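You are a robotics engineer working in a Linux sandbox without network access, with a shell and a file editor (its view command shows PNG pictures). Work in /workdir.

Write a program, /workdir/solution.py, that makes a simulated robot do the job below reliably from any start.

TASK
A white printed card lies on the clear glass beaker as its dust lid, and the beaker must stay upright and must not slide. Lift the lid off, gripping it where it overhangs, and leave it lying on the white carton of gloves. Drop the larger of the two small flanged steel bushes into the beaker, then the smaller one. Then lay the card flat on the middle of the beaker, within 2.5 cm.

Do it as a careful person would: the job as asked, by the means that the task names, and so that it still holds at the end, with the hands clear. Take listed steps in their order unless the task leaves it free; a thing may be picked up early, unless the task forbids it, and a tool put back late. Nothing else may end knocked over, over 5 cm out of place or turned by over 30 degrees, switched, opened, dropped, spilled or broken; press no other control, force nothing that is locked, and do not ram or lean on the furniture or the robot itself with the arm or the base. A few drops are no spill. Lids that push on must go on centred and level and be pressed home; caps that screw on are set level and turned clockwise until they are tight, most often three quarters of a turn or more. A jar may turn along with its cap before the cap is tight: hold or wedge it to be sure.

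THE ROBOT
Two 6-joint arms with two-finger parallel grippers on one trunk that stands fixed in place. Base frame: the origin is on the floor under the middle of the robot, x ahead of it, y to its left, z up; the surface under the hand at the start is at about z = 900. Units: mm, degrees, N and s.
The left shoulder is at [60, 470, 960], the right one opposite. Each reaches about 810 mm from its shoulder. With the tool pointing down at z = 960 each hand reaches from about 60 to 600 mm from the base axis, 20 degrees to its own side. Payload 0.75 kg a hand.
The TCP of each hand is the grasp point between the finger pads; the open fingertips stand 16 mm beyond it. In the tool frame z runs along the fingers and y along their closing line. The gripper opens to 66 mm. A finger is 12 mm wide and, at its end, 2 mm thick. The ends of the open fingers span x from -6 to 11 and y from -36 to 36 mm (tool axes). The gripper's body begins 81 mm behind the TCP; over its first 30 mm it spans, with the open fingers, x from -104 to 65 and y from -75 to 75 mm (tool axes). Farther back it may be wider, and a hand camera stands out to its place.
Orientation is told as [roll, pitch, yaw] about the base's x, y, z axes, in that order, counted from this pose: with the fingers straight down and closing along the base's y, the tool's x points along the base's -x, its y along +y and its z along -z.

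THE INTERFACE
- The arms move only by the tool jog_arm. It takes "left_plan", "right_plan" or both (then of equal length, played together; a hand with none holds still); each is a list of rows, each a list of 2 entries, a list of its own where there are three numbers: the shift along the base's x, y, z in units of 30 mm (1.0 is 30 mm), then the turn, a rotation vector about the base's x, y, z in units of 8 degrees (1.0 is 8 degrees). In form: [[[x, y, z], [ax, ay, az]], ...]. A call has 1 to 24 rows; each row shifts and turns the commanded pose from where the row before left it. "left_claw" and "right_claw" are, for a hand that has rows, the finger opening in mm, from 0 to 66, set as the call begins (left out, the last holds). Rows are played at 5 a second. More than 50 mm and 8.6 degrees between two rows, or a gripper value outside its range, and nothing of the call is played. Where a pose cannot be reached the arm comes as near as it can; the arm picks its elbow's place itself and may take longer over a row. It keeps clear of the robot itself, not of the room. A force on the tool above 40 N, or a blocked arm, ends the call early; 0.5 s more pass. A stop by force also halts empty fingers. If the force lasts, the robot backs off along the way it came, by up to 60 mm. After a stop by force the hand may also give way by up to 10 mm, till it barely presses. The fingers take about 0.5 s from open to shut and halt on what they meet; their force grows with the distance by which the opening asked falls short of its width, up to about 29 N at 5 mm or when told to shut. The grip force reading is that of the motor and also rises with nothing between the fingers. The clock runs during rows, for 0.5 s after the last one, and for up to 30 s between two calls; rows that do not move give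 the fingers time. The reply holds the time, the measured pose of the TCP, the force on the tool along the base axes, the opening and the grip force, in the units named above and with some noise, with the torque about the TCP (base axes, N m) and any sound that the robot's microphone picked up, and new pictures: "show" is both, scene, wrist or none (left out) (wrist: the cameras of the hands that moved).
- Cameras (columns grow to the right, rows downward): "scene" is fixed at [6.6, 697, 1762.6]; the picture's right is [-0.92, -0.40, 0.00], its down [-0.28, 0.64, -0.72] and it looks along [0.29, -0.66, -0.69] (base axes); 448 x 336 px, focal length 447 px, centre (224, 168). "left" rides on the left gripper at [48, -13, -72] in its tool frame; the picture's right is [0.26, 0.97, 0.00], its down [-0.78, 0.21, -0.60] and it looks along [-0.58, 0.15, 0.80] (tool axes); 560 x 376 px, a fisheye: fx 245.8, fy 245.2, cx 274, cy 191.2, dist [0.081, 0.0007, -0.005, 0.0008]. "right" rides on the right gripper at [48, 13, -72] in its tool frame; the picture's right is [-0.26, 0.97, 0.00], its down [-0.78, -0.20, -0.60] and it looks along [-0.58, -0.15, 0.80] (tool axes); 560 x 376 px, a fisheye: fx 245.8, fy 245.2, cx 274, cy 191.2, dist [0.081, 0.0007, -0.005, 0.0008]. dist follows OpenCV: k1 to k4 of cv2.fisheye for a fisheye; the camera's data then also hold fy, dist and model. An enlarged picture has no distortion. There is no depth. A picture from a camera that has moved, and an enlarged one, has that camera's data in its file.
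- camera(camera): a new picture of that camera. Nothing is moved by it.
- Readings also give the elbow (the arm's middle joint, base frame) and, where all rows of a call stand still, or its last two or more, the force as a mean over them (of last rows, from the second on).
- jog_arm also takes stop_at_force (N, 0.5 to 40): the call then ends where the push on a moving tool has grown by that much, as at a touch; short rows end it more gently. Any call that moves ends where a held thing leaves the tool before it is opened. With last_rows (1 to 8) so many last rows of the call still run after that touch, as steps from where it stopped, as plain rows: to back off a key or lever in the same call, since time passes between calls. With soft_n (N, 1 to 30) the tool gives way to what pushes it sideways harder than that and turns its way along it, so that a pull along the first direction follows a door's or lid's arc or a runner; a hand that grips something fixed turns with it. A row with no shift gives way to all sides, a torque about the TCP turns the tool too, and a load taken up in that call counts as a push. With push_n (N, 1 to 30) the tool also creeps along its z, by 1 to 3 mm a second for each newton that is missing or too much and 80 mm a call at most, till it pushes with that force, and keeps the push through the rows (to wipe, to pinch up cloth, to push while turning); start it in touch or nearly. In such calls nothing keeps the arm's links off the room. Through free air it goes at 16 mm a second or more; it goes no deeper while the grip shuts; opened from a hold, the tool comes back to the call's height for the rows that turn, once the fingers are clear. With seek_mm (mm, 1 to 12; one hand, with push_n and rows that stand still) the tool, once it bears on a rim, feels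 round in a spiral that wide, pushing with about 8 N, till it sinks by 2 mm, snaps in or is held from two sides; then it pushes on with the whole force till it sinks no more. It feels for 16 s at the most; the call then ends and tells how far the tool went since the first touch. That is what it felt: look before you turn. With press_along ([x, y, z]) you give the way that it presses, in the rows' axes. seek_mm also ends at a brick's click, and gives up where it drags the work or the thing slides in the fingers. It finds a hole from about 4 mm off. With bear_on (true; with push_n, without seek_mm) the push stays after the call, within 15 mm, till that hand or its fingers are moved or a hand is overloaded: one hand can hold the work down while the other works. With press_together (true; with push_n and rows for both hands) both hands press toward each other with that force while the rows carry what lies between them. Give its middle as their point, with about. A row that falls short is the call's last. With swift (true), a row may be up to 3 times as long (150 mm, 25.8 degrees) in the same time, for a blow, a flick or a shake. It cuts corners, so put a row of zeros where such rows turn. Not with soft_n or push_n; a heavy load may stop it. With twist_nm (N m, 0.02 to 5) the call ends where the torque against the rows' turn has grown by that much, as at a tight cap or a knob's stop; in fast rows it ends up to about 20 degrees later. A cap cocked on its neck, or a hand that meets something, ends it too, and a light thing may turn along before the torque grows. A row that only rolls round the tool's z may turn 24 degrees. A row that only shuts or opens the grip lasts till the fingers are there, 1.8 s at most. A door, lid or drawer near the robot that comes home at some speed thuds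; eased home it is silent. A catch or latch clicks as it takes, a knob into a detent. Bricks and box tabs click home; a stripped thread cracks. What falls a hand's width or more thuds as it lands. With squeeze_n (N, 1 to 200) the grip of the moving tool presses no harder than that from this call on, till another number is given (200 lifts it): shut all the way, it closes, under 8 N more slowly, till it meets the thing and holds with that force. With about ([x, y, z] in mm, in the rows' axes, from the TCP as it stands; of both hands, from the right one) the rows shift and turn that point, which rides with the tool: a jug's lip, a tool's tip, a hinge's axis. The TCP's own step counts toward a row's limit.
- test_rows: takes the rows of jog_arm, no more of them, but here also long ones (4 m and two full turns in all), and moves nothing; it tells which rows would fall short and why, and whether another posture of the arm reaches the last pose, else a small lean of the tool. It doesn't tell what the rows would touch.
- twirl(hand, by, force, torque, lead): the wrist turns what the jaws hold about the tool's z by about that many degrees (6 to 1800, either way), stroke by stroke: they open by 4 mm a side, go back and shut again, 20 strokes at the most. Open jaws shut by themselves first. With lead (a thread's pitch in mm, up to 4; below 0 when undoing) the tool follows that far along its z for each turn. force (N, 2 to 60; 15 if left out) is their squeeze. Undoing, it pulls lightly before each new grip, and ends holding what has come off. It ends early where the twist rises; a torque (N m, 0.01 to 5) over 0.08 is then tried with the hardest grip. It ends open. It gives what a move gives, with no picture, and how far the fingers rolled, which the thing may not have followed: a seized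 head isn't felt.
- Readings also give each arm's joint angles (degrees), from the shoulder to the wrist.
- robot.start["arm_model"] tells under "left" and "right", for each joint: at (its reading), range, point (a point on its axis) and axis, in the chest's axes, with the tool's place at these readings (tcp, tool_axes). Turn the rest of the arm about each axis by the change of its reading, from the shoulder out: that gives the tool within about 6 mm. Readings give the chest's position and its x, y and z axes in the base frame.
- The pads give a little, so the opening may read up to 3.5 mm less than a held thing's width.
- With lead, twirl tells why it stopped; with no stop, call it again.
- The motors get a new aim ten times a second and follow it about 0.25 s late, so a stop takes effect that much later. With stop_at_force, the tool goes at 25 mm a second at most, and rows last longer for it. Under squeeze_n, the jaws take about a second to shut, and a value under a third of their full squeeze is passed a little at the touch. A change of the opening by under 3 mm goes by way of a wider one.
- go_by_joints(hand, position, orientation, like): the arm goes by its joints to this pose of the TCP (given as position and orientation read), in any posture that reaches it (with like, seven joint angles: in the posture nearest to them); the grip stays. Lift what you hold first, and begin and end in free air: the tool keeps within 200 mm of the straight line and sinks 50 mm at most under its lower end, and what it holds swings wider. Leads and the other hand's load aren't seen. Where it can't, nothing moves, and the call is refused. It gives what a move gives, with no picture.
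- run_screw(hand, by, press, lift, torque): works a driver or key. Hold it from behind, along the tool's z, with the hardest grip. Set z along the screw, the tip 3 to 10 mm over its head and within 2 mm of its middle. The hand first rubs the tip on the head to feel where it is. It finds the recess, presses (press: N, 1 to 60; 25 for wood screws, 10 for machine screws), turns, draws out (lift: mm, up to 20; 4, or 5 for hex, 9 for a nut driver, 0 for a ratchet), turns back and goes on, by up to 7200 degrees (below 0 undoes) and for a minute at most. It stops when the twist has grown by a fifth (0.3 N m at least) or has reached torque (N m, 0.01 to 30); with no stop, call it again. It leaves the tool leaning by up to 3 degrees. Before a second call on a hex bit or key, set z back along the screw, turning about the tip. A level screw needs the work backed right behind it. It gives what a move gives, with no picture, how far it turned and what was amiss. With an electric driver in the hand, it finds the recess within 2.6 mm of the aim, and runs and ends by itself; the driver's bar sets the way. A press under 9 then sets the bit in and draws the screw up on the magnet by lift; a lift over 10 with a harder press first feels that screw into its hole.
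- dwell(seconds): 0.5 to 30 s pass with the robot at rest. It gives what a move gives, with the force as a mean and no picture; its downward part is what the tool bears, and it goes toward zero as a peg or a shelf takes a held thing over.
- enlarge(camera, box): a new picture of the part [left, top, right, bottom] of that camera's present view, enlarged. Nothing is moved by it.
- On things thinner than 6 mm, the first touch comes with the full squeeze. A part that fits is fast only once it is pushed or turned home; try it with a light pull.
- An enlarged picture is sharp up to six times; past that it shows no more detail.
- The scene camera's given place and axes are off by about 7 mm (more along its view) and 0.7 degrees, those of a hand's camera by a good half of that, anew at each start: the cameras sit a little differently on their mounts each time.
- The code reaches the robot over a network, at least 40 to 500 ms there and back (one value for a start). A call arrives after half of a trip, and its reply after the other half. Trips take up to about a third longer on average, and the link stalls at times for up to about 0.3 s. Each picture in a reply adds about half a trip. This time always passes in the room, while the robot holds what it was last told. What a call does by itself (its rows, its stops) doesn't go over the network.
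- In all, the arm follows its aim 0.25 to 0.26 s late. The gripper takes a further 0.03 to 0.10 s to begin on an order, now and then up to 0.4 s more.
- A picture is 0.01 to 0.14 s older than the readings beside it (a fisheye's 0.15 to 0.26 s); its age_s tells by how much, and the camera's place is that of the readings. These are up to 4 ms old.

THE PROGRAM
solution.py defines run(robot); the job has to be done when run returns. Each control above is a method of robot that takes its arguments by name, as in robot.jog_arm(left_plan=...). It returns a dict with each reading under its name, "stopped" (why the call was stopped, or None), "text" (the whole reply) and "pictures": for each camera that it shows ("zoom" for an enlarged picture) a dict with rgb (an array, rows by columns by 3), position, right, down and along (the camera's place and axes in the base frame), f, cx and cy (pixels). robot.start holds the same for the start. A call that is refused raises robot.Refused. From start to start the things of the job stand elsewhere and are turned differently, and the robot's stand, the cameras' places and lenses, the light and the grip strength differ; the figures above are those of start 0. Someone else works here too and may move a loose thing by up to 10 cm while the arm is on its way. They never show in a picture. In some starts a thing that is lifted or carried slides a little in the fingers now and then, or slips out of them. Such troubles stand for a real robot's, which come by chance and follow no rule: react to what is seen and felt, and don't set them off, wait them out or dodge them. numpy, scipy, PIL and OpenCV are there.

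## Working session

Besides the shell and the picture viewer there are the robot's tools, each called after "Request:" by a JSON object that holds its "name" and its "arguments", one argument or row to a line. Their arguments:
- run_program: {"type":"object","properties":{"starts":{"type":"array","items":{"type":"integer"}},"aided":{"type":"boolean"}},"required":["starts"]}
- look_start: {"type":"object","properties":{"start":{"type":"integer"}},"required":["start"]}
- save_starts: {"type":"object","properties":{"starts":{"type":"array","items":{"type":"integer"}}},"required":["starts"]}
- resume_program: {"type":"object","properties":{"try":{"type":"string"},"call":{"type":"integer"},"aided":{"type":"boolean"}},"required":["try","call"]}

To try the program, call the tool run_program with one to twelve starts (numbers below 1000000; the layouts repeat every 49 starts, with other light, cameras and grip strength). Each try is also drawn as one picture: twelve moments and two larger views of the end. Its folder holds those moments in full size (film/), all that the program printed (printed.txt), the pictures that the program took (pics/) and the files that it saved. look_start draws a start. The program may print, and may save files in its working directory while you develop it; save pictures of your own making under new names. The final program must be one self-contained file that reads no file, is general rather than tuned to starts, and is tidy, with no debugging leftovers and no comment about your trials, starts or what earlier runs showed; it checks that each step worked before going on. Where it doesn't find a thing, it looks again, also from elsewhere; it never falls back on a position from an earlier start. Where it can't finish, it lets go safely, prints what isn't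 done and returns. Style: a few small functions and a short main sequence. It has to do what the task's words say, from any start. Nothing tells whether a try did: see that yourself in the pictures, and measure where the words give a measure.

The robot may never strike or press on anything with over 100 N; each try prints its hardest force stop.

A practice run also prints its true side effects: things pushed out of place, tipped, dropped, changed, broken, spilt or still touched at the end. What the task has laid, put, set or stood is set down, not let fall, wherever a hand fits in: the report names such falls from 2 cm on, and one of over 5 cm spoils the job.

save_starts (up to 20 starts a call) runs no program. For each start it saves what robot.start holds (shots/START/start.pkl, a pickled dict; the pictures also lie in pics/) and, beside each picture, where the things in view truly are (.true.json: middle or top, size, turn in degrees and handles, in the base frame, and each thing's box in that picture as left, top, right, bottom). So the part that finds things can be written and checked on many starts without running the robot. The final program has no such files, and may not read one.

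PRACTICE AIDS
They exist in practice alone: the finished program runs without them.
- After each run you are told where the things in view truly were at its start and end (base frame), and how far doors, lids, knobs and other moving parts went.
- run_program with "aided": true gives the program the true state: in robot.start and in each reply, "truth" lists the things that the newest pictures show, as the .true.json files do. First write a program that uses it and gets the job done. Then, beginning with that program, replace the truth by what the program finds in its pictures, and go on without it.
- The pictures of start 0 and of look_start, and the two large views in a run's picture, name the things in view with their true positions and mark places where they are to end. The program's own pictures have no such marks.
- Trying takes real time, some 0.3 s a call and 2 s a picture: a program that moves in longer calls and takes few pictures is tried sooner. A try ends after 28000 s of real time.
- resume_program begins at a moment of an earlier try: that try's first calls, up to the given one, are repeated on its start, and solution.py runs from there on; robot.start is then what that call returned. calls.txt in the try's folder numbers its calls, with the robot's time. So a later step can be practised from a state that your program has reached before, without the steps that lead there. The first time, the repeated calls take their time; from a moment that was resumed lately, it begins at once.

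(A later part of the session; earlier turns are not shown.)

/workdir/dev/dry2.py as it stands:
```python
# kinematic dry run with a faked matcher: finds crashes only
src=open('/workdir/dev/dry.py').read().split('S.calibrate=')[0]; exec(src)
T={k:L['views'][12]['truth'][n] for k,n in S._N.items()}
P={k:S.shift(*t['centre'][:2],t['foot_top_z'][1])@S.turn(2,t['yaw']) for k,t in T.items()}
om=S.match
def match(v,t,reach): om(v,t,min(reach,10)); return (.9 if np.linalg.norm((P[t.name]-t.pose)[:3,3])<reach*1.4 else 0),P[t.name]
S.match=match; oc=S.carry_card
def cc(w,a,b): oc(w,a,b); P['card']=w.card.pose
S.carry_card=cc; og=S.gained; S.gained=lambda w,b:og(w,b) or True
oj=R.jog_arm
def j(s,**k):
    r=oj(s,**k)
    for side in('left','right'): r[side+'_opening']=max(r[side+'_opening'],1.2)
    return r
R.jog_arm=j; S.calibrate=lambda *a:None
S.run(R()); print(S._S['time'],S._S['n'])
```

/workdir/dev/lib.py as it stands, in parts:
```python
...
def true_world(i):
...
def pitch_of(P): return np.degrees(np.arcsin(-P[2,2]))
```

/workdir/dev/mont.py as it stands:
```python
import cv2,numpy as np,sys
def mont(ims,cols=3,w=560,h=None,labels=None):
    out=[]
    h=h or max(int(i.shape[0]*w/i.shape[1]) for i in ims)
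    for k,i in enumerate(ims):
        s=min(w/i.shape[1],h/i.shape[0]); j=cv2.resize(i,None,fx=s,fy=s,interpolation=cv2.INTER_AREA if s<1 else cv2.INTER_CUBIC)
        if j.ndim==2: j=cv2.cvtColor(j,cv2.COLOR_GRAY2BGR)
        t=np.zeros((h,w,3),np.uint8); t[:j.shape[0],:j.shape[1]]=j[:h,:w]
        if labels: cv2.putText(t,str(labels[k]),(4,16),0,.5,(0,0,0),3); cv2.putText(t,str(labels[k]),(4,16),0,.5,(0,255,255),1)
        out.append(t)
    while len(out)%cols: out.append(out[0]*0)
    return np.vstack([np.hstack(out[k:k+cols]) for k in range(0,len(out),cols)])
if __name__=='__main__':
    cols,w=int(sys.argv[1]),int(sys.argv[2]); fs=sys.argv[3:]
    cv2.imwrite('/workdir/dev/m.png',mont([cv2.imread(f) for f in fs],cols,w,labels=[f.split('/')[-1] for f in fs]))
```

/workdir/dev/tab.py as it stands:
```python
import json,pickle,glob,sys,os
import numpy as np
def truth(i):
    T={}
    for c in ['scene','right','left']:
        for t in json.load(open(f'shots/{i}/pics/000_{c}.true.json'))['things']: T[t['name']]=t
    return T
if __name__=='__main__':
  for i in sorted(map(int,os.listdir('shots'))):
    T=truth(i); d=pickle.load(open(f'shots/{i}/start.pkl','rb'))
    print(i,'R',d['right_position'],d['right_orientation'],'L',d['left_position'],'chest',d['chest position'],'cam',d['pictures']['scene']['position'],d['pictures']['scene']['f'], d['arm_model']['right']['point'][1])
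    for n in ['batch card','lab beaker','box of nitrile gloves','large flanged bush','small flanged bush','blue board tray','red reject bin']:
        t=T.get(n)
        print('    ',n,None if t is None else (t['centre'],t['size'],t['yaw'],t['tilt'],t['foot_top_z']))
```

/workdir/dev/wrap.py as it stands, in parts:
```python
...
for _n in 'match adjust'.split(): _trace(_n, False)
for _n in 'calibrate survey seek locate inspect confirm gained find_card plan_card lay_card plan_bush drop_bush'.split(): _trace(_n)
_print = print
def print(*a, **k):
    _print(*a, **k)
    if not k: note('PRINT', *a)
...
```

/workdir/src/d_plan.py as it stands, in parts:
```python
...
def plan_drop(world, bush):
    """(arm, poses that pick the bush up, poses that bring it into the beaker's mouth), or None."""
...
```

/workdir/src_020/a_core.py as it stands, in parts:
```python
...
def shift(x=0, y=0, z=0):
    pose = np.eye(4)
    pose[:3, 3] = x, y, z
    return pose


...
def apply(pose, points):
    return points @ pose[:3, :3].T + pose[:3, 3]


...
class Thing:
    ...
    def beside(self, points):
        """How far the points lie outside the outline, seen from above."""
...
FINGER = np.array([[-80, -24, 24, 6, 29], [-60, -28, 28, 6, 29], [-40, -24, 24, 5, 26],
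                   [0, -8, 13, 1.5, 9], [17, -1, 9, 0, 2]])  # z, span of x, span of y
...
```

```bash
cd /workdir && for d in runs/01[3-8]_*; do if grep -q "no longer" $d/printed.txt 2>/dev/null; then n=$(grep -m1 "no longer" $d/printed.txt | sed -E 's/.*the (.*) is no.*/\1/; s/ bush/ flanged/'); echo -n "${d#runs/} $n: "; grep " T .*$n" $d/notes.txt | head -2 | sed -E 's/^ *([0-9.]+) .*(\[.*\]).*/\1 \2/' | tr '\n' ' '; echo; fi; done
```

```text
014_start25 small flanged: 0.0 [379.0, 86.0, 910.0] 457.5 [393.0, -10.0, 910.0] 
014_start27 card: 0.0 [472.0, -123.0, 996.0] 
015_start24 small flanged: 0.0 [269.0, 113.0, 910.0] 505.4 [259.0, 57.0, 910.0] 
015_start27 large flanged: 0.0 [272.0, -60.0, 911.0] 427.4 [252.0, -145.0, 911.0] 
015_start29 large flanged: 0.0 [261.0, -183.0, 911.0] 436.3 [306.0, -94.0, 911.0] 
015_start36 small flanged: 0.0 [345.0, 50.0, 910.0] 498.9 [342.0, -50.0, 910.0] 
016_start52 beaker: 0.0 [531.0, 48.0, 947.0] 425.3 [572.0, 117.0, 947.0] 
016_start53 small flanged: 0.0 [412.0, -37.0, 910.0] 571.2 [445.0, 11.0, 910.0] 
016_start54 large flanged: 0.0 [411.0, 14.0, 911.0] 442.7 [484.0, 55.0, 911.0] 
016_start56 small flanged: 0.0 [292.0, -125.0, 910.0] 471.6 [248.0, -209.0, 910.0] 
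017_start72 small flanged: 0.0 [253.0, 151.0, 910.0] 503.3 [331.0, 137.0, 910.0] 
018_start110 small flanged: 0.0 [323.0, 104.0, 910.0] 462.1 [323.0, 183.0, 910.0] 
```

```bash
cd /workdir && sed -i 's/plan_bush drop_bush/plan_drop plan_relay drop_bush/; s/t\[.centre.\])) > 1.5/t["centre"])) > 0.9/' dev/wrap.py && grep -c "> 0.9" dev/wrap.py && cat src/?_*.py dev/wrap.py > solution.py && (cd dev && timeout 550 python dry2.py runs/012_start9 2>&1 | tail -3); awk 'length>120{print FILENAME": "FNR": "length}' src/?_*.py
```

```text
1
Done.
424.399999999999 170
```

Request:
{"name": "run_program", "arguments": {
  "starts": [43,92,141,40,42,44],
  "aided": true
}}

```text
start 43: the program ran to its end; ended at 726 s after 236 calls; force stops 0; side effects: none; picture: runs/022_start43/film.png
truly, at the start (base frame, mm): batch card middle [655.0, 112.0, 996.0], turned 123.0 degrees; box of nitrile gloves middle [460.0, -274.0, 933.0], turned -17.0 degrees; large flanged bush middle [444.0, -139.0, 911.0], turned 148.0 degrees; lab beaker middle [654.0, 111.0, 947.0], turned 33.0 degrees; small flanged bush middle [379.0, 173.0, 910.0], turned 146.0 degrees; bench brush middle [450.0, 710.0, 917.0], turned 175.0 degrees; green pass bin middle [454.0, 400.0, 927.0], turned 90.0 degrees
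truly, at the end (base frame, mm): batch card middle [654.0, 112.0, 996.0], turned 125.0 degrees; box of nitrile gloves middle [460.0, -274.0, 933.0], turned -17.0 degrees; large flanged bush middle [658.0, 109.0, 915.0], turned -177.0 degrees; lab beaker middle [654.0, 111.0, 947.0], turned 33.0 degrees; small flanged bush middle [637.0, 106.0, 915.0], turned -147.0 degrees; green pass bin middle [454.0, 400.0, 927.0], turned 90.0 degrees; bench brush middle [450.0, 710.0, 917.0], turned 175.0 degrees
truly, parts that move: tools drawer slides from 0 (shut) to 340 (open) mm: 0 at the start, 0 to 0 on the way, 0 at the end; gauge plunger slides from 0 (shut) to 20 (open) mm: -0 at the start, -0 to -0 on the way, -0 at the end; marking press lever turns from 0 (shut) to 80 (open) degrees: -0 at the start, -0 to -0 on the way, -0 at the end; press ram slides from -1 (shut) to 52 (open) mm: -0 at the start, -0 to -0 on the way, -0 at the end; shims drawer slides from 0 (shut) to 340 (open) mm: 0 at the start, 0 to 0 on the way, 0 at the end; height gauge slide slides from 0 (shut) to 80 (open) mm: 80 at the start, 80 to 80 on the way, 80 at the end; packing drawer slides from 0 (shut) to 340 (open) mm: 0 at the start, 0 to 0 on the way, 0 at the end; spares drawer slides from 0 (shut) to 340 (open) mm: 0 at the start, 0 to 0 on the way, 0 at the end
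Done.

start 92: the program ran to its end; ended at 721 s after 246 calls; force stops 0; side effects: none; picture: runs/022_start92/film.png
truly, at the start (base frame, mm): batch card middle [655.0, 112.0, 996.0], turned 123.0 degrees; box of nitrile gloves middle [460.0, -274.0, 933.0], turned -17.0 degrees; large flanged bush middle [444.0, -139.0, 911.0], turned 148.0 degrees; lab beaker middle [654.0, 111.0, 947.0], turned 33.0 degrees; small flanged bush middle [379.0, 173.0, 910.0], turned 146.0 degrees; bench brush middle [450.0, 710.0, 917.0], turned 175.0 degrees; green pass bin middle [454.0, 400.0, 927.0], turned 90.0 degrees
truly, at the end (base frame, mm): batch card middle [652.0, 114.0, 996.0], turned 124.0 degrees; box of nitrile gloves middle [460.0, -274.0, 933.0], turned -17.0 degrees; large flanged bush middle [656.0, 111.0, 915.0], turned -174.0 degrees; lab beaker middle [654.0, 111.0, 947.0], turned 33.0 degrees; small flanged bush middle [653.0, 132.0, 915.0], turned -135.0 degrees; green pass bin middle [454.0, 400.0, 927.0], turned 90.0 degrees; bench brush middle [450.0, 710.0, 917.0], turned 175.0 degrees
truly, parts that move: tools drawer slides from 0 (shut) to 340 (open) mm: 0 at the start, 0 to 0 on the way, 0 at the end; gauge plunger slides from 0 (shut) to 20 (open) mm: -0 at the start, -0 to -0 on the way, -0 at the end; marking press lever turns from 0 (shut) to 80 (open) degrees: -0 at the start, -0 to -0 on the way, -0 at the end; press ram slides from -1 (shut) to 52 (open) mm: -0 at the start, -0 to -0 on the way, -0 at the end; shims drawer slides from 0 (shut) to 340 (open) mm: 0 at the start, 0 to 0 on the way, 0 at the end; height gauge slide slides from 0 (shut) to 80 (open) mm: 80 at the start, 80 to 80 on the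 way, 80 at the end; packing drawer slides from 0 (shut) to 340 (open) mm: 0 at the start, 0 to 0 on the way, 0 at the end; spares drawer slides from 0 (shut) to 340 (open) mm: 0 at the start, 0 to 0 on the way, 0 at the end
Done.

start 141: the program ran to its end; ended at 670 s after 243 calls; force stops 0; side effects: none; picture: runs/022_start141/film.png
truly, at the start (base frame, mm): batch card middle [655.0, 112.0, 996.0], turned 123.0 degrees; box of nitrile gloves middle [460.0, -274.0, 933.0], turned -17.0 degrees; large flanged bush middle [444.0, -139.0, 911.0], turned 148.0 degrees; lab beaker middle [654.0, 111.0, 947.0], turned 33.0 degrees; small flanged bush middle [379.0, 173.0, 910.0], turned 146.0 degrees; bench brush middle [450.0, 710.0, 917.0], turned 175.0 degrees; green pass bin middle [454.0, 400.0, 927.0], turned 90.0 degrees
truly, at the end (base frame, mm): batch card middle [652.0, 110.0, 996.0], turned 124.0 degrees; box of nitrile gloves middle [460.0, -274.0, 933.0], turned -17.0 degrees; large flanged bush middle [660.0, 112.0, 915.0], turned 176.0 degrees; lab beaker middle [653.0, 111.0, 947.0], turned 33.0 degrees; small flanged bush middle [646.0, 131.0, 914.0], turned -99.0 degrees; green pass bin middle [454.0, 400.0, 927.0], turned 90.0 degrees; bench brush middle [450.0, 710.0, 917.0], turned 175.0 degrees
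truly, parts that move: tools drawer slides from 0 (shut) to 340 (open) mm: 0 at the start, 0 to 0 on the way, 0 at the end; gauge plunger slides from 0 (shut) to 20 (open) mm: -0 at the start, -0 to -0 on the way, -0 at the end; marking press lever turns from 0 (shut) to 80 (open) degrees: -0 at the start, -0 to -0 on the way, -0 at the end; press ram slides from -1 (shut) to 52 (open) mm: -0 at the start, -0 to -0 on the way, -0 at the end; shims drawer slides from 0 (shut) to 340 (open) mm: 0 at the start, 0 to 0 on the way, 0 at the end; height gauge slide slides from 0 (shut) to 80 (open) mm: 80 at the start, 80 to 80 on the way, 80 at the end; packing drawer slides from 0 (shut) to 340 (open) mm: 0 at the start, 0 to 0 on the way, 0 at the end; spares drawer slides from 0 (shut) to 340 (open) mm: 0 at the start, 0 to 0 on the way, 0 at the end
Done.

start 40: the program ran to its end; ended at 659 s after 225 calls; force stops 0; side effects: none; picture: runs/022_start40/film.png
truly, at the start (base frame, mm): batch card middle [489.0, 72.0, 996.0], turned 119.0 degrees; box of nitrile gloves middle [364.0, -193.0, 933.0], turned 26.0 degrees; large flanged bush middle [248.0, 92.0, 911.0], turned -74.0 degrees; lab beaker middle [487.0, 71.0, 947.0], turned 29.0 degrees; small flanged bush middle [413.0, 109.0, 910.0], turned 57.0 degrees; green pass bin middle [350.0, 436.0, 927.0], turned 90.0 degrees; green circuit board middle [606.0, -133.0, 910.0], turned 93.0 degrees; green circuit board middle [606.0, -59.0, 910.0], turned 94.0 degrees; red reject bin middle [585.0, 266.0, 927.0], turned 90.0 degrees; shims drawer middle [392.0, -165.0, 763.0], slid to 0.0 (shut 0.0, open 340.0); small silver module middle [605.0, -231.0, 918.0], turned 93.0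 degrees
truly, at the end (base frame, mm): batch card middle [494.0, 66.0, 996.0], turned 119.0 degrees; box of nitrile gloves middle [364.0, -193.0, 933.0], turned 25.0 degrees; large flanged bush middle [493.0, 71.0, 915.0], turned -58.0 degrees; lab beaker middle [489.0, 70.0, 947.0], turned 28.0 degrees; small flanged bush middle [496.0, 66.0, 937.0], turned 51.0 degrees; green pass bin middle [350.0, 436.0, 927.0], turned 90.0 degrees; bench brush middle [400.0, 710.0, 917.0], turned 175.0 degrees; small silver module middle [605.0, -397.0, 918.0], turned 87.0 degrees; ink pad middle [625.0, 541.0, 908.0], turned -90.0 degrees; small silver module middle [605.0, -342.0, 918.0], turned 89.0 degrees; red reject bin middle [585.0, 266.0, 927.0], turned 90.0 degrees; small silver module middle [605.0, -286.0, 918.0], turned 91.0 degrees
truly, parts that move: shims drawer slides from 0 (shut) to 340 (open) mm: 0 at the start, 0 to 0 on the way, 0 at the end; tools drawer slides from 0 (shut) to 340 (open) mm: 0 at the start, 0 to 0 on the way, 0 at the end; gauge plunger slides from 0 (shut) to 20 (open) mm: -0 at the start, -0 to -0 on the way, -0 at the end; bench scale tare button slides from 0 (shut) to 2 (open) mm: -0 at the start, -0 to -0 on the way, -0 at the end; marking press lever turns from 0 (shut) to 80 (open) degrees: -0 at the start, -0 to -0 on the way, -0 at the end; press ram slides from -1 (shut) to 52 (open) mm: -0 at the start, -0 to -0 on the way, -0 at the end; height gauge slide slides from 0 (shut) to 80 (open) mm: 80 at the start, 80 to 80 on the way, 80 at the end; packing drawer slides from 0 (shut) to 340 (open) mm: 0 at the start, 0 to 0 on the way, 0 at the end
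Done.

start 42: the program ran to its end; ended at 630 s after 228 calls; force stops 0; side effects: none; picture: runs/022_start42/film.png
truly, at the start (base frame, mm): batch card middle [671.0, 116.0, 996.0], turned -65.0 degrees; box of nitrile gloves middle [612.0, -207.0, 933.0], turned 125.0 degrees; large flanged bush middle [480.0, 115.0, 911.0], turned -78.0 degrees; lab beaker middle [673.0, 117.0, 947.0], turned -155.0 degrees; small flanged bush middle [508.0, 217.0, 910.0], turned 30.0 degrees; bench brush middle [550.0, 810.0, 917.0], turned 175.0 degrees; green pass bin middle [536.0, 500.0, 927.0], turned 90.0 degrees
truly, at the end (base frame, mm): batch card middle [672.0, 113.0, 996.0], turned -66.0 degrees; box of nitrile gloves middle [612.0, -207.0, 933.0], turned 125.0 degrees; large flanged bush middle [658.0, 121.0, 916.0], turned -104.0 degrees; lab beaker middle [672.0, 117.0, 947.0], turned -155.0 degrees; small flanged bush middle [682.0, 117.0, 914.0], turned 34.0 degrees; green pass bin middle [536.0, 500.0, 927.0], turned 90.0 degrees
truly, parts that move: tools drawer slides from 0 (shut) to 340 (open) mm: 0 at the start, 0 to 0 on the way, 0 at the end; marking press lever turns from 0 (shut) to 80 (open) degrees: -0 at the start, -0 to -0 on the way, -0 at the end; press ram slides from -1 (shut) to 52 (open) mm: -0 at the start, -0 to -0 on the way, -0 at the end; shims drawer slides from 0 (shut) to 340 (open) mm: 0 at the start, 0 to 0 on the way, 0 at the end; gauge plunger slides from 0 (shut) to 20 (open) mm: -0 at the start, -0 to -0 on the way, -0 at the end; spares drawer slides from 0 (shut) to 340 (open) mm: 0 at the start, 0 to 0 on the way, 0 at the end; packing drawer slides from 0 (shut) to 340 (open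) mm: 0 at the start, 0 to 0 on the way, 0 at the end
Trouble: the small bush is no longer where it was
Done.

start 44: the program ran to its end; ended at 606 s after 216 calls; force stops 0; side effects: none; picture: runs/022_start44/film.png
truly, at the start (base frame, mm): batch card middle [448.0, -50.0, 996.0], turned 180.0 degrees; box of nitrile gloves middle [329.0, -344.0, 933.0], turned -96.0 degrees; large flanged bush middle [382.0, -101.0, 911.0], turned 29.0 degrees; lab beaker middle [448.0, -52.0, 947.0], turned 90.0 degrees; small flanged bush middle [274.0, -127.0, 910.0], turned -155.0 degrees; green pass bin middle [298.0, 350.0, 927.0], turned 90.0 degrees; bench brush middle [400.0, 660.0, 917.0], turned 175.0 degrees; ink pad middle [573.0, 455.0, 908.0], turned -90.0 degrees; green circuit board middle [554.0, -219.0, 910.0], turned 93.0 degrees; small silver module middle [553.0, -318.0, 918.0], turned 93.0 degrees; green circuit board middle [554.0, -145.0, 910.0], turned 94.0 degrees; small silver module middle [553.0, -373.0, 918.0], turned 91.0 degrees; green circuit board middle [554.0, -71.0, 910.0], turned 86.0 degrees; blue board tray middle [583.0, -145.0, 904.0], turned 90.0 degrees; cleaning sponge middle [570.0, 660.0, 916.0]; shims drawer middle [392.0, -215.0, 763.0], slid to 0.0 (shut 0.0, open 340.0)
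truly, at the end (base frame, mm): batch card middle [447.0, -51.0, 996.0], turned 180.0 degrees; box of nitrile gloves middle [329.0, -344.0, 933.0], turned -96.0 degrees; large flanged bush middle [458.0, -40.0, 915.0], turned 27.0 degrees; lab beaker middle [448.0, -52.0, 947.0], turned 90.0 degrees; small flanged bush middle [457.0, -45.0, 937.0], turned -151.0 degrees; green pass bin middle [298.0, 350.0, 927.0], turned 90.0 degrees; bench brush middle [400.0, 660.0, 917.0], turned 175.0 degrees; small silver module middle [553.0, -483.0, 918.0], turned 87.0 degrees; small silver module middle [553.0, -428.0, 918.0], turned 89.0 degrees; ink pad middle [573.0, 455.0, 908.0], turned -90.0 degrees; small silver module middle [553.0, -373.0, 918.0], turned 91.0 degrees; small silver module middle [553.0, -318.0, 918.0], turned 93.0 degrees; black module tray middle [583.0, -400.0, 906.0], turned 90.0 degrees; small silver module middle [613.0, -483.0, 918.0], turned 88.0 degrees; small silver module middle [613.0, -428.0, 918.0], turned 90.0 degrees; small silver module middle [613.0, -373.0, 918.0], turned 92.0 degrees
truly, parts that move: shims drawer slides from 0 (shut) to 340 (open) mm: 0 at the start, 0 to 0 on the way, 0 at the end; bench scale tare button slides from 0 (shut) to 2 (open) mm: -0 at the start, -0 to -0 on the way, -0 at the end; gauge plunger slides from 0 (shut) to 20 (open) mm: -0 at the start, -0 to -0 on the way, -0 at the end; marking press lever turns from 0 (shut) to 80 (open) degrees: -0 at the start, -0 to -0 on the way, -0 at the end; tools drawer slides from 0 (shut) to 340 (open) mm: 0 at the start, 0 to 0 on the way, 0 at the end; press ram slides from -1 (shut) to 52 (open) mm: -0 at the start, -0 to -0 on the way, -0 at the end
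Trouble: the small bush is no longer where it was
Done.
```

```bash
cd /workdir && for s in 40 42 141; do echo == $s; grep -E " T (lab|box)|> (lay_card|drop_bush|plan_relay)|< confirm" runs/022_start$s/notes.txt | cut -c1-130; done; grep -E " T large|plan_relay" runs/022_start43/notes.txt | cut -c1-150
```

```text
== 40
   0.0    0         T box of nitrile gloves [364.0, -193.0, 933.0] 26.0 0
   0.0    0         T lab beaker [487.0, 71.0, 947.0] 29.0 0
 331.6  385 > lay_card (., carton<[ 365.5 -190.9  966. ] 24.0> ERR[1.5 2.1 0. ], 10)
 371.5  430 < confirm (left, card<[489.3  75.6 997. ] -61.3> ERR[0.3 3.6 0. ]) -> <[-0.5  1.   0. ] 0.0> cpu 0.3
 395.3  456 < confirm (left, carton<[ 365.5 -190.9  966. ] 24.0> ERR[1.5 2.1 0. ]) -> <[ 3.7 -0.2  0. ] 0.0> cpu 0.4
 437.0  505 > drop_bush (., large bush<[248.  93. 922.] 0.0> ERR[0. 1. 0.])
 474.9  543 < confirm (left, large bush<[248.   93.5 922. ] 0.0> ERR[0.  1.5 0. ]) -> <[-0.5 -1.5  0. ] 0.0> cpu 0.0
 486.3  558 < confirm (left, beaker<[487.5  74.6 995. ] -61.3> ERR[0.5 3.6 0. ]) -> <[-0.5  0.9  0. ] 0.0> cpu 0.0
 493.1  569         T lab beaker [489.0, 70.0, 947.0] 28.0 0
 497.7  575 > drop_bush (., small bush<[412.5 111.  920. ] 0.0> ERR[-0.5  2.   0. ])
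 524.3  605 < confirm (left, small bush<[412.5 111.5 920. ] 0.0> ERR[-0.5  2.5  0. ]) -> <[ 0.5 -1.   0. ] 0.0> cpu 0.0
 534.5  619 < confirm (left, beaker<[488.8  74.2 995. ] -61.3> ERR[-0.2  4.2  0. ]) -> <[-0.9 -0.5  0. ] 0.0> cpu 0.0
 551.6  640 > lay_card (., beaker<[488.8  74.2 995. ] -61.3> ERR[-0.2  4.2  0. ], 21)
 598.1  685 < confirm (left, card<[ 354.6 -163.7  968. ] -84.0> ERR[-0.4  3.3  0. ]) -> <[ 3.6 -2.9  0. ] 0.0> cpu 0.3
 620.9  710 < confirm (left, beaker<[489.3  73.3 995. ] -61.3> ERR[0.3 3.3 0. ]) -> <[-2.4  2.2  0. ] 0.0> cpu 0.0
== 42
   0.0    0         T box of nitrile gloves [612.0, -207.0, 933.0] 125.0 0
   0.0    0         T lab beaker [673.0, 117.0, 947.0] -155.0 0
 298.7  332 > lay_card (., carton<[ 614.5 -201.3  966. ] -54.0> ERR[2.5 5.7 0. ], 10)
 329.7  361 < confirm (left, card<[672.5 120.6 997. ] -64.5> ERR[1.5 4.6 0. ]) -> <[0. 0. 0.] 0.0> cpu 0.3
 349.7  385 < confirm (left, carton<[ 614.5 -201.3  966. ] -54.0> ERR[2.5 5.7 0. ]) -> <[1.4 1.  0. ] 0.0> cpu 0.4
 386.3  425 > drop_bush (., large bush<[481.  117.5 922. ] 0.0> ERR[1.  2.5 0. ])
 416.7  457 < confirm (left, large bush<[481.5 117.5 922. ] 0.0> ERR[1.5 2.5 0. ]) -> <[0. 0. 0.] 0.0> cpu 0.0
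 432.6  475 < confirm (left, beaker<[670.7 122.  995. ] -64.5> ERR[-2.3  5.   0. ]) -> <[0. 0. 0.] 0.0> cpu 0.0
 438.9  484         T lab beaker [672.0, 117.0, 947.0] -155.0 0
 443.2  489 > drop_bush (., small bush<[508. 220. 920.] 0.0> ERR[0. 3. 0.])
 471.1  517 > drop_bush (., small bush<[508.5 220.  920. ] 0.0> ERR[-80.5 -44.    0. ])
 510.3  560 < confirm (left, small bush<[588.5 267.  920. ] 0.0> ERR[-0.5  3.   0. ]) -> <[1. 0. 0.] 0.0> cpu 0.0
 520.8  573 < confirm (left, beaker<[671.1 121.1 995. ] -64.5> ERR[-0.9  4.1  0. ]) -> <[-0.4  0.9  0. ] 0.0> cpu 0.0
 531.5  588 > lay_card (., beaker<[671.1 121.1 995. ] -64.5> ERR[-0.9  4.1  0. ], 21)
 567.7  621 < confirm (left, card<[ 571.6 -138.6  968. ] -76.0> ERR[2.6 4.4 0. ]) -> <[ 2.4 -0.5  0. ] 0.0> cpu 0.3
 593.7  645 < confirm (left, beaker<[670.2 120.7 995. ] -64.5> ERR[-1.8  3.7  0. ]) -> <[3.2 2.7 0. ] 0.0> cpu 0.0
== 141
   0.0    0         T box of nitrile gloves [460.0, -274.0, 933.0] -17.0 0
   0.0    0         T lab beaker [654.0, 111.0, 947.0] 33.0 0
 309.1  362 > plan_relay (., large bush<[ 444.  -133.5  922. ] 0.0> ERR[0.  5.5 0. ])
 325.0  379 < confirm (right, large bush<[ 444.  -133.5  922. ] 0.0> ERR[0.  5.5 0. ]) -> <[-0.5  0.   0. ] 0.0> cpu 0.0
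 360.8  422 > lay_card (., carton<[ 463.6 -270.1  966. ] -16.0> ERR[3.6 3.9 0. ], 10)
 393.9  460 < confirm (left, card<[651.2 118.8 997. ] -58.2> ERR[-3.8  6.8  0. ]) -> <[ 1.5 -0.4  0. ] 0.0> cpu 0.3
 420.0  492 < confirm (left, carton<[ 463.6 -270.1  966. ] -16.0> ERR[3.6 3.9 0. ]) -> <[-0.9 -3.2  0. ] 0.0> cpu 0.4
 457.4  533 > drop_bush (., large bush<[374.5 -84.  922. ] 0.0> ERR[-0.5  4.   0. ])
 508.8  588 < confirm (left, large bush<[375.5 -83.5 922. ] 0.0> ERR[0.5 4.5 0. ]) -> <[ 1.  -4.5  0. ] 0.0> cpu 0.0
 519.4  605 < confirm (left, beaker<[649.8 119.1 995. ] -58.2> ERR[-4.2  8.1  0. ]) -> <[1.7 1.1 0. ] 0.0> cpu 0.0
 529.5  619 > drop_bush (., small bush<[374.  176.5 920. ] 0.0> ERR[-5.   3.5  0. ])
 553.4  645 < confirm (left, small bush<[373. 177. 920.] 0.0> ERR[-6.  4.  0.]) -> <[ 2.5 -1.5  0. ] 0.0> cpu 0.0
 564.2  661 < confirm (left, beaker<[651.2 118.8 995. ] -58.2> ERR[-2.8  7.8  0. ]) -> <[-1.4  0.3  0. ] 0.0> cpu 0.0
 571.6  671         T lab beaker [653.0, 111.0, 947.0] 33.0 0
 575.8  676 > lay_card (., beaker<[651.2 118.8 995. ] -58.2> ERR[-1.8  7.8  0. ], 21)
 614.3  716 < confirm (left, card<[ 424.5 -225.1  968. ] -98.0> ERR[2.5 4.9 0. ]) -> <[-0.8 -5.4  0. ] 0.0> cpu 0.3
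 635.9  740 < confirm (left, beaker<[649.8 119.1 995. ] -58.2> ERR[-3.2  8.1  0. ]) -> <[1.7 1.1 0. ] 0.0> cpu 0.0
   0.0    0         T large flanged bush [444.0, -139.0, 911.0] 148.0 0
 336.6  368 > plan_relay (., large bush<[ 446.5 -134.5  922. ] 0.0> ERR[2.5 4.5 0. ])
 336.6  373 < plan_relay (large bush<[ 446.5 -134.5  922. ] 0.0> ERR[2.5 4.5 0. ]) -> (right, (<[ 447.7 -135.  1058.7] 160.0>, <[ 447.7 -135.   922.7]
 354.8  391         T large flanged bush [445.0, -138.0, 911.0] 149.0 1
 357.9  395         T large flanged bush [444.0, -138.0, 1047.0] 149.0 0
 360.5  398         T large flanged bush [375.0, -86.0, 1045.0] 149.0 0
 365.6  404         T large flanged bush [373.0, -87.0, 912.0] 150.0 1
 367.4  406         T large flanged bush [375.0, -88.0, 911.0] 149.0 1
 545.0  592         T large flanged bush [376.0, -88.0, 911.0] 150.0 0
 548.0  595         T large flanged bush [376.0, -88.0, 1046.0] 150.0 0
 552.2  601         T large flanged bush [655.0, 111.0, 1041.0] -180.0 10
 552.2  602         T large flanged bush [655.0, 111.0, 1040.0] -180.0 10
 555.3  607         T large flanged bush [651.0, 112.0, 1044.0] -180.0 10
 558.1  611         T large flanged bush [655.0, 116.0, 1004.0] -179.0 10
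 560.0  614         T large flanged bush [654.0, 113.0, 1007.0] -180.0 11
 561.8  616         T large flanged bush [653.0, 113.0, 1002.0] -180.0 10
 563.2  618         T large flanged bush [658.0, 109.0, 915.0] -176.0 0
```

```bash
cd /workdir && awk '$1>=486 && $1<=494' runs/022_start40/notes.txt | grep -v "match" | cut -c1-190; cat > dev/x5.py <<'E'
from lib import *
os.chdir('/workdir')
for i in (40,42,43,22,13,7):
    w=true_world(i)
    if i==43: w.bushes[0].pose=shift(379,-89,922)
    for b in w.bushes:
        arm,pick,drop=plan_drop(w,b)
        z=np.linspace(-80,17,98); x0,x1,y0,y1=(np.interp(z,FINGER[:,0],c) for c in FINGER.T[1:])
        P=np.vstack([np.column_stack([x,s*(y+(b.width+6)/2),z]) for x,y,s in product((x0,(x0+x1)/2,x1),(y0,y1),(1,-1))]); Q=apply(drop[1],P)
        d=np.hypot(w.beaker.beside(Q),np.maximum(Q[:,2]-995,0)); print(i,b.name,round(pitch_of(drop[1])),drop[1][2,3].round(),'min clearance',d.min().round(1),P[d.argmin()],'lowest',Q[:,2].min().round(1))
E
cd dev; python x5.py
```

```text
 486.3  556     #156 l 14 claw None [485.5, 67.6, 1057.7] F [11.0, -11.7, 5.6] open 20.0 33.2  
 486.3  556         T large flanged bush [489.0, 70.0, 1047.0] -56.0 30
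 486.3  556       miss [-0.9 -0.5 -3.9] q [-44.  37.  48.   2.  65.  -4.] dq [-0.3  0.1  0.4  0.5 -0.2 -0.7]
 486.3  556 > confirm (left, beaker<[487.5  74.6 995. ] -61.3> ERR[0.5 3.6 0. ])
 486.3  558         T large flanged bush [489.0, 70.0, 1046.0] -56.0 30
 486.3  558 < confirm (left, beaker<[487.5  74.6 995. ] -61.3> ERR[0.5 3.6 0. ]) -> <[-0.5  0.9  0. ] 0.0> cpu 0.0
 489.2  563     #159 l 6 claw None [486.2, 70.0, 1060.7] F [-1.3, 1.8, -3.5] open 20.0 32.8  
 489.2  563         T large flanged bush [489.0, 72.0, 1049.0] -56.0 30
 489.2  563       miss [-0.3  1.1 -0.4] q [-43.  37.  48.   2.  66.  -3.] dq [ 0.1 -0.   0.  -0.2  0.3  0.3]
 491.9  567     #160 l 10 claw None [486.2, 69.7, 1016.5] F [-9.7, 9.6, -7.4] open 20.0 32.7  
 491.9  567         T large flanged bush [490.0, 73.0, 1005.0] -56.0 31
 491.9  567       miss [-0.4  0.8  0.1] q [-43.  36.  57.   2.  56.  -4.] dq [ 0.  -0.3  0.5  0.1 -0.3 -0.2]
 493.1  569     #161 l 2 claw 31 [486.3, 69.6, 1016.8] F [-2.0, 0.8, -1.6] open 31.0 0.0  
 493.1  569         T large flanged bush [493.0, 71.0, 915.0] -58.0 0
 493.1  569         T lab beaker [489.0, 70.0, 947.0] 28.0 0
40 large bush 60 1014.0 min clearance 14.7 [ 12.1 -22.9   4. ] lowest 994.6
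40 small bush 60 1014.0 min clearance 17.2 [12.8 20.6  1. ] lowest 994.6
42 large bush 30 1014.0 min clearance 10.1 [ 15.5 -28.3  -9. ] lowest 997.4
42 small bush 30 1014.0 min clearance 10.9 [ 16.3 -26.1 -12. ] lowest 997.4
43 large bush 30 1014.0 min clearance 10.1 [15.5 28.3 -9. ] lowest 997.4
43 small bush 30 1014.0 min clearance 10.9 [ 16.3 -26.1 -12. ] lowest 997.4
22 large bush 40 1014.0 min clearance 12.4 [ 14.4 -26.6  -5. ] lowest 996.0
22 small bush 30 1014.0 min clearance 10.9 [ 16.3  26.1 -12. ] lowest 997.4
13 large bush 20 1024.0 min clearance 20.4 [-17.2 -19.  -23. ] lowest 1014.8
13 small bush 40 1014.0 min clearance 13.7 [15.2 24.4 -8. ] lowest 996.0
7 large bush 60 1014.0 min clearance 14.7 [ 12.1 -22.9   4. ] lowest 994.6
7 small bush 70 999.0 min clearance 8.8 [ 14.9 -24.   -7. ] lowest 979.6
```

```bash
cd /workdir && cat src/?_*.py > solution.py && python -B -c "import solution; print('ok')"; grep -c "dev only\|truth\|open(" solution.py; awk 'length>120' solution.py | wc -l; sed -n '/^def crowding/,/^# .* finding/p' solution.py; ls runs | sed 's/.*start//' | sort -n | uniq | tr '\n' ' '
```

```text
ok
0
0
def crowding(card, bushes):
    """A cost for the card's lying in the way of picking up a bush."""
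    return sum(max(70 - card.beside(bush.middle), 0) for bush in bushes if bush.pose is not None)


def plan_card(world, source, target):
    """(arm, poses that pick the card up, poses that would pick it up from the target, its pose there)."""
    card, picks, best = world.card, [], NO_WAY
    for arm, (cost, grip), roll in product(world.arms, card_grips(card), (90, -90)):
        effort, pick = scoop(world, arm, card, source, grip, roll)
        picks.append((cost + effort + 2 * (roll * arm.way < 0), arm, grip, roll, pick))
    for cost, arm, grip, roll, pick in sorted(picks, key=lambda option: option[0]):
        for extra, pose in sorted(places(card, grip, target), key=lambda option: option[0]) if pick else []:
            if cost + extra + 5 >= best[0]:
                break
            laid = replace(card, pose=pose)
            effort, lay = scoop(world, arm, laid, target, grip, roll)
            if lay:
                effort += tipping(arm, pick[-1], lay[-1]) + crowding(laid, world.bushes)
                best = cheapest([best, (cost + extra + effort, (arm, pick, lay, pose))])
    if best[1] is None:
        raise Trouble(f"neither arm can take the card from the {source.name} to the {target.name}")
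    return best[1]


def approach(world, arm, points, jaws, obstacles):
    """(cost, [pose above, pose] for each point) that bring the pads there in one attitude, as steep as can be."""
    options = []
    for heading, pitch, roll in product(range(0, 360, 10), range(90, 19, -10), (0, 180)):
        attitude = aim(heading, pitch, roll) @ shift(-2.5, 0, -3)
        poses = [shift(x, y, level) @ attitude for x, y, z in points for level in (max(TRAVEL + 35, z + 30), z)]
        options.append((arm.effort(poses) + (90 - pitch) ** 2 / 100 + abs(arm.inverse(poses[1])[5]) / 60, poses))
    options = sorted((option for option in options if option[0] < np.inf), key=lambda option: option[0])
    return cheapest(next(((cost + extra, poses) for cost, poses in options
                          if all(world.clear(pose, jaws, obstacles, margin) for pose in poses[1::2])), NO_WAY)
                    for extra, margin in ((0, 2 * MARGIN), (6, MARGIN)))


def stoop(world, arm, bush, *spots):
    """The approach to the bush as it stands on these spots of the bench."""
    points = [(x, y, BENCH + 19) for x, y, _ in spots]
    return approach(world, arm, points, bush.width + 18, [world.card, *world.standing(but=bush)])


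def plan_drop(world, bush):
    """(arm, poses that pick the bush up, poses that bring it into the beaker's mouth), or None."""
    options = []
    for arm in world.arms:
        cost, pick = stoop(world, arm, bush, bush.middle)
        for over in (0, 15, 30):
            mouth = world.beaker.middle + [0, 0, over]
            effort, drop = approach(world, arm, [mouth], bush.width + 6, world.standing(but=bush))
            if pick and drop:
                options.append((cost + effort + over, (arm, pick, drop)))
    return cheapest(options)[1]


def plan_relay(world, bush):
    """(arm, poses that pick the bush up, poses that stand it within the other arm's reach, its middle there)."""
    giver, options = world.nearest(bush), []
    taker = next(arm for arm in world.arms if arm is not giver)
    front = min(thing.middle[X] for thing in world.standing())
    for ahead, across in product(range(0, 121, 40), range(50, 301, 50)):
        spot = np.array([front + ahead, bush.middle[Y] + across * giver.way, bush.middle[Z]])
        if world.vacant(spot, bush, room=50):
            cost, poses = stoop(world, giver, bush, bush.middle, spot)
            effort, pick = stoop(world, taker, bush, spot)
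            if poses and pick:
                options.append((cost + effort, (giver, poses[:2], poses[2:], spot)))
    if not options or world.nearest(world.beaker) is giver:
        raise Trouble(f"the arms cannot take the {bush.name} to the beaker")
    return cheapest(options)[1]


# ---------------------------------------------------------------- finding
0 1 2 3 4 5 6 7 8 9 10 11 12 13 14 15 16 17 18 19 20 21 22 23 24 25 26 27 28 29 30 31 32 33 34 35 36 37 38 39 40 41 42 43 44 45 46 47 48 49 50 51 52 53 54 56 57 58 59 60 61 62 63 64 65 66 67 68 70 71 72 75 92 98 101 104 107 110 141 1000 1001 1002 1003 1004 1005 1006 1008 1009 1010 1011 
```

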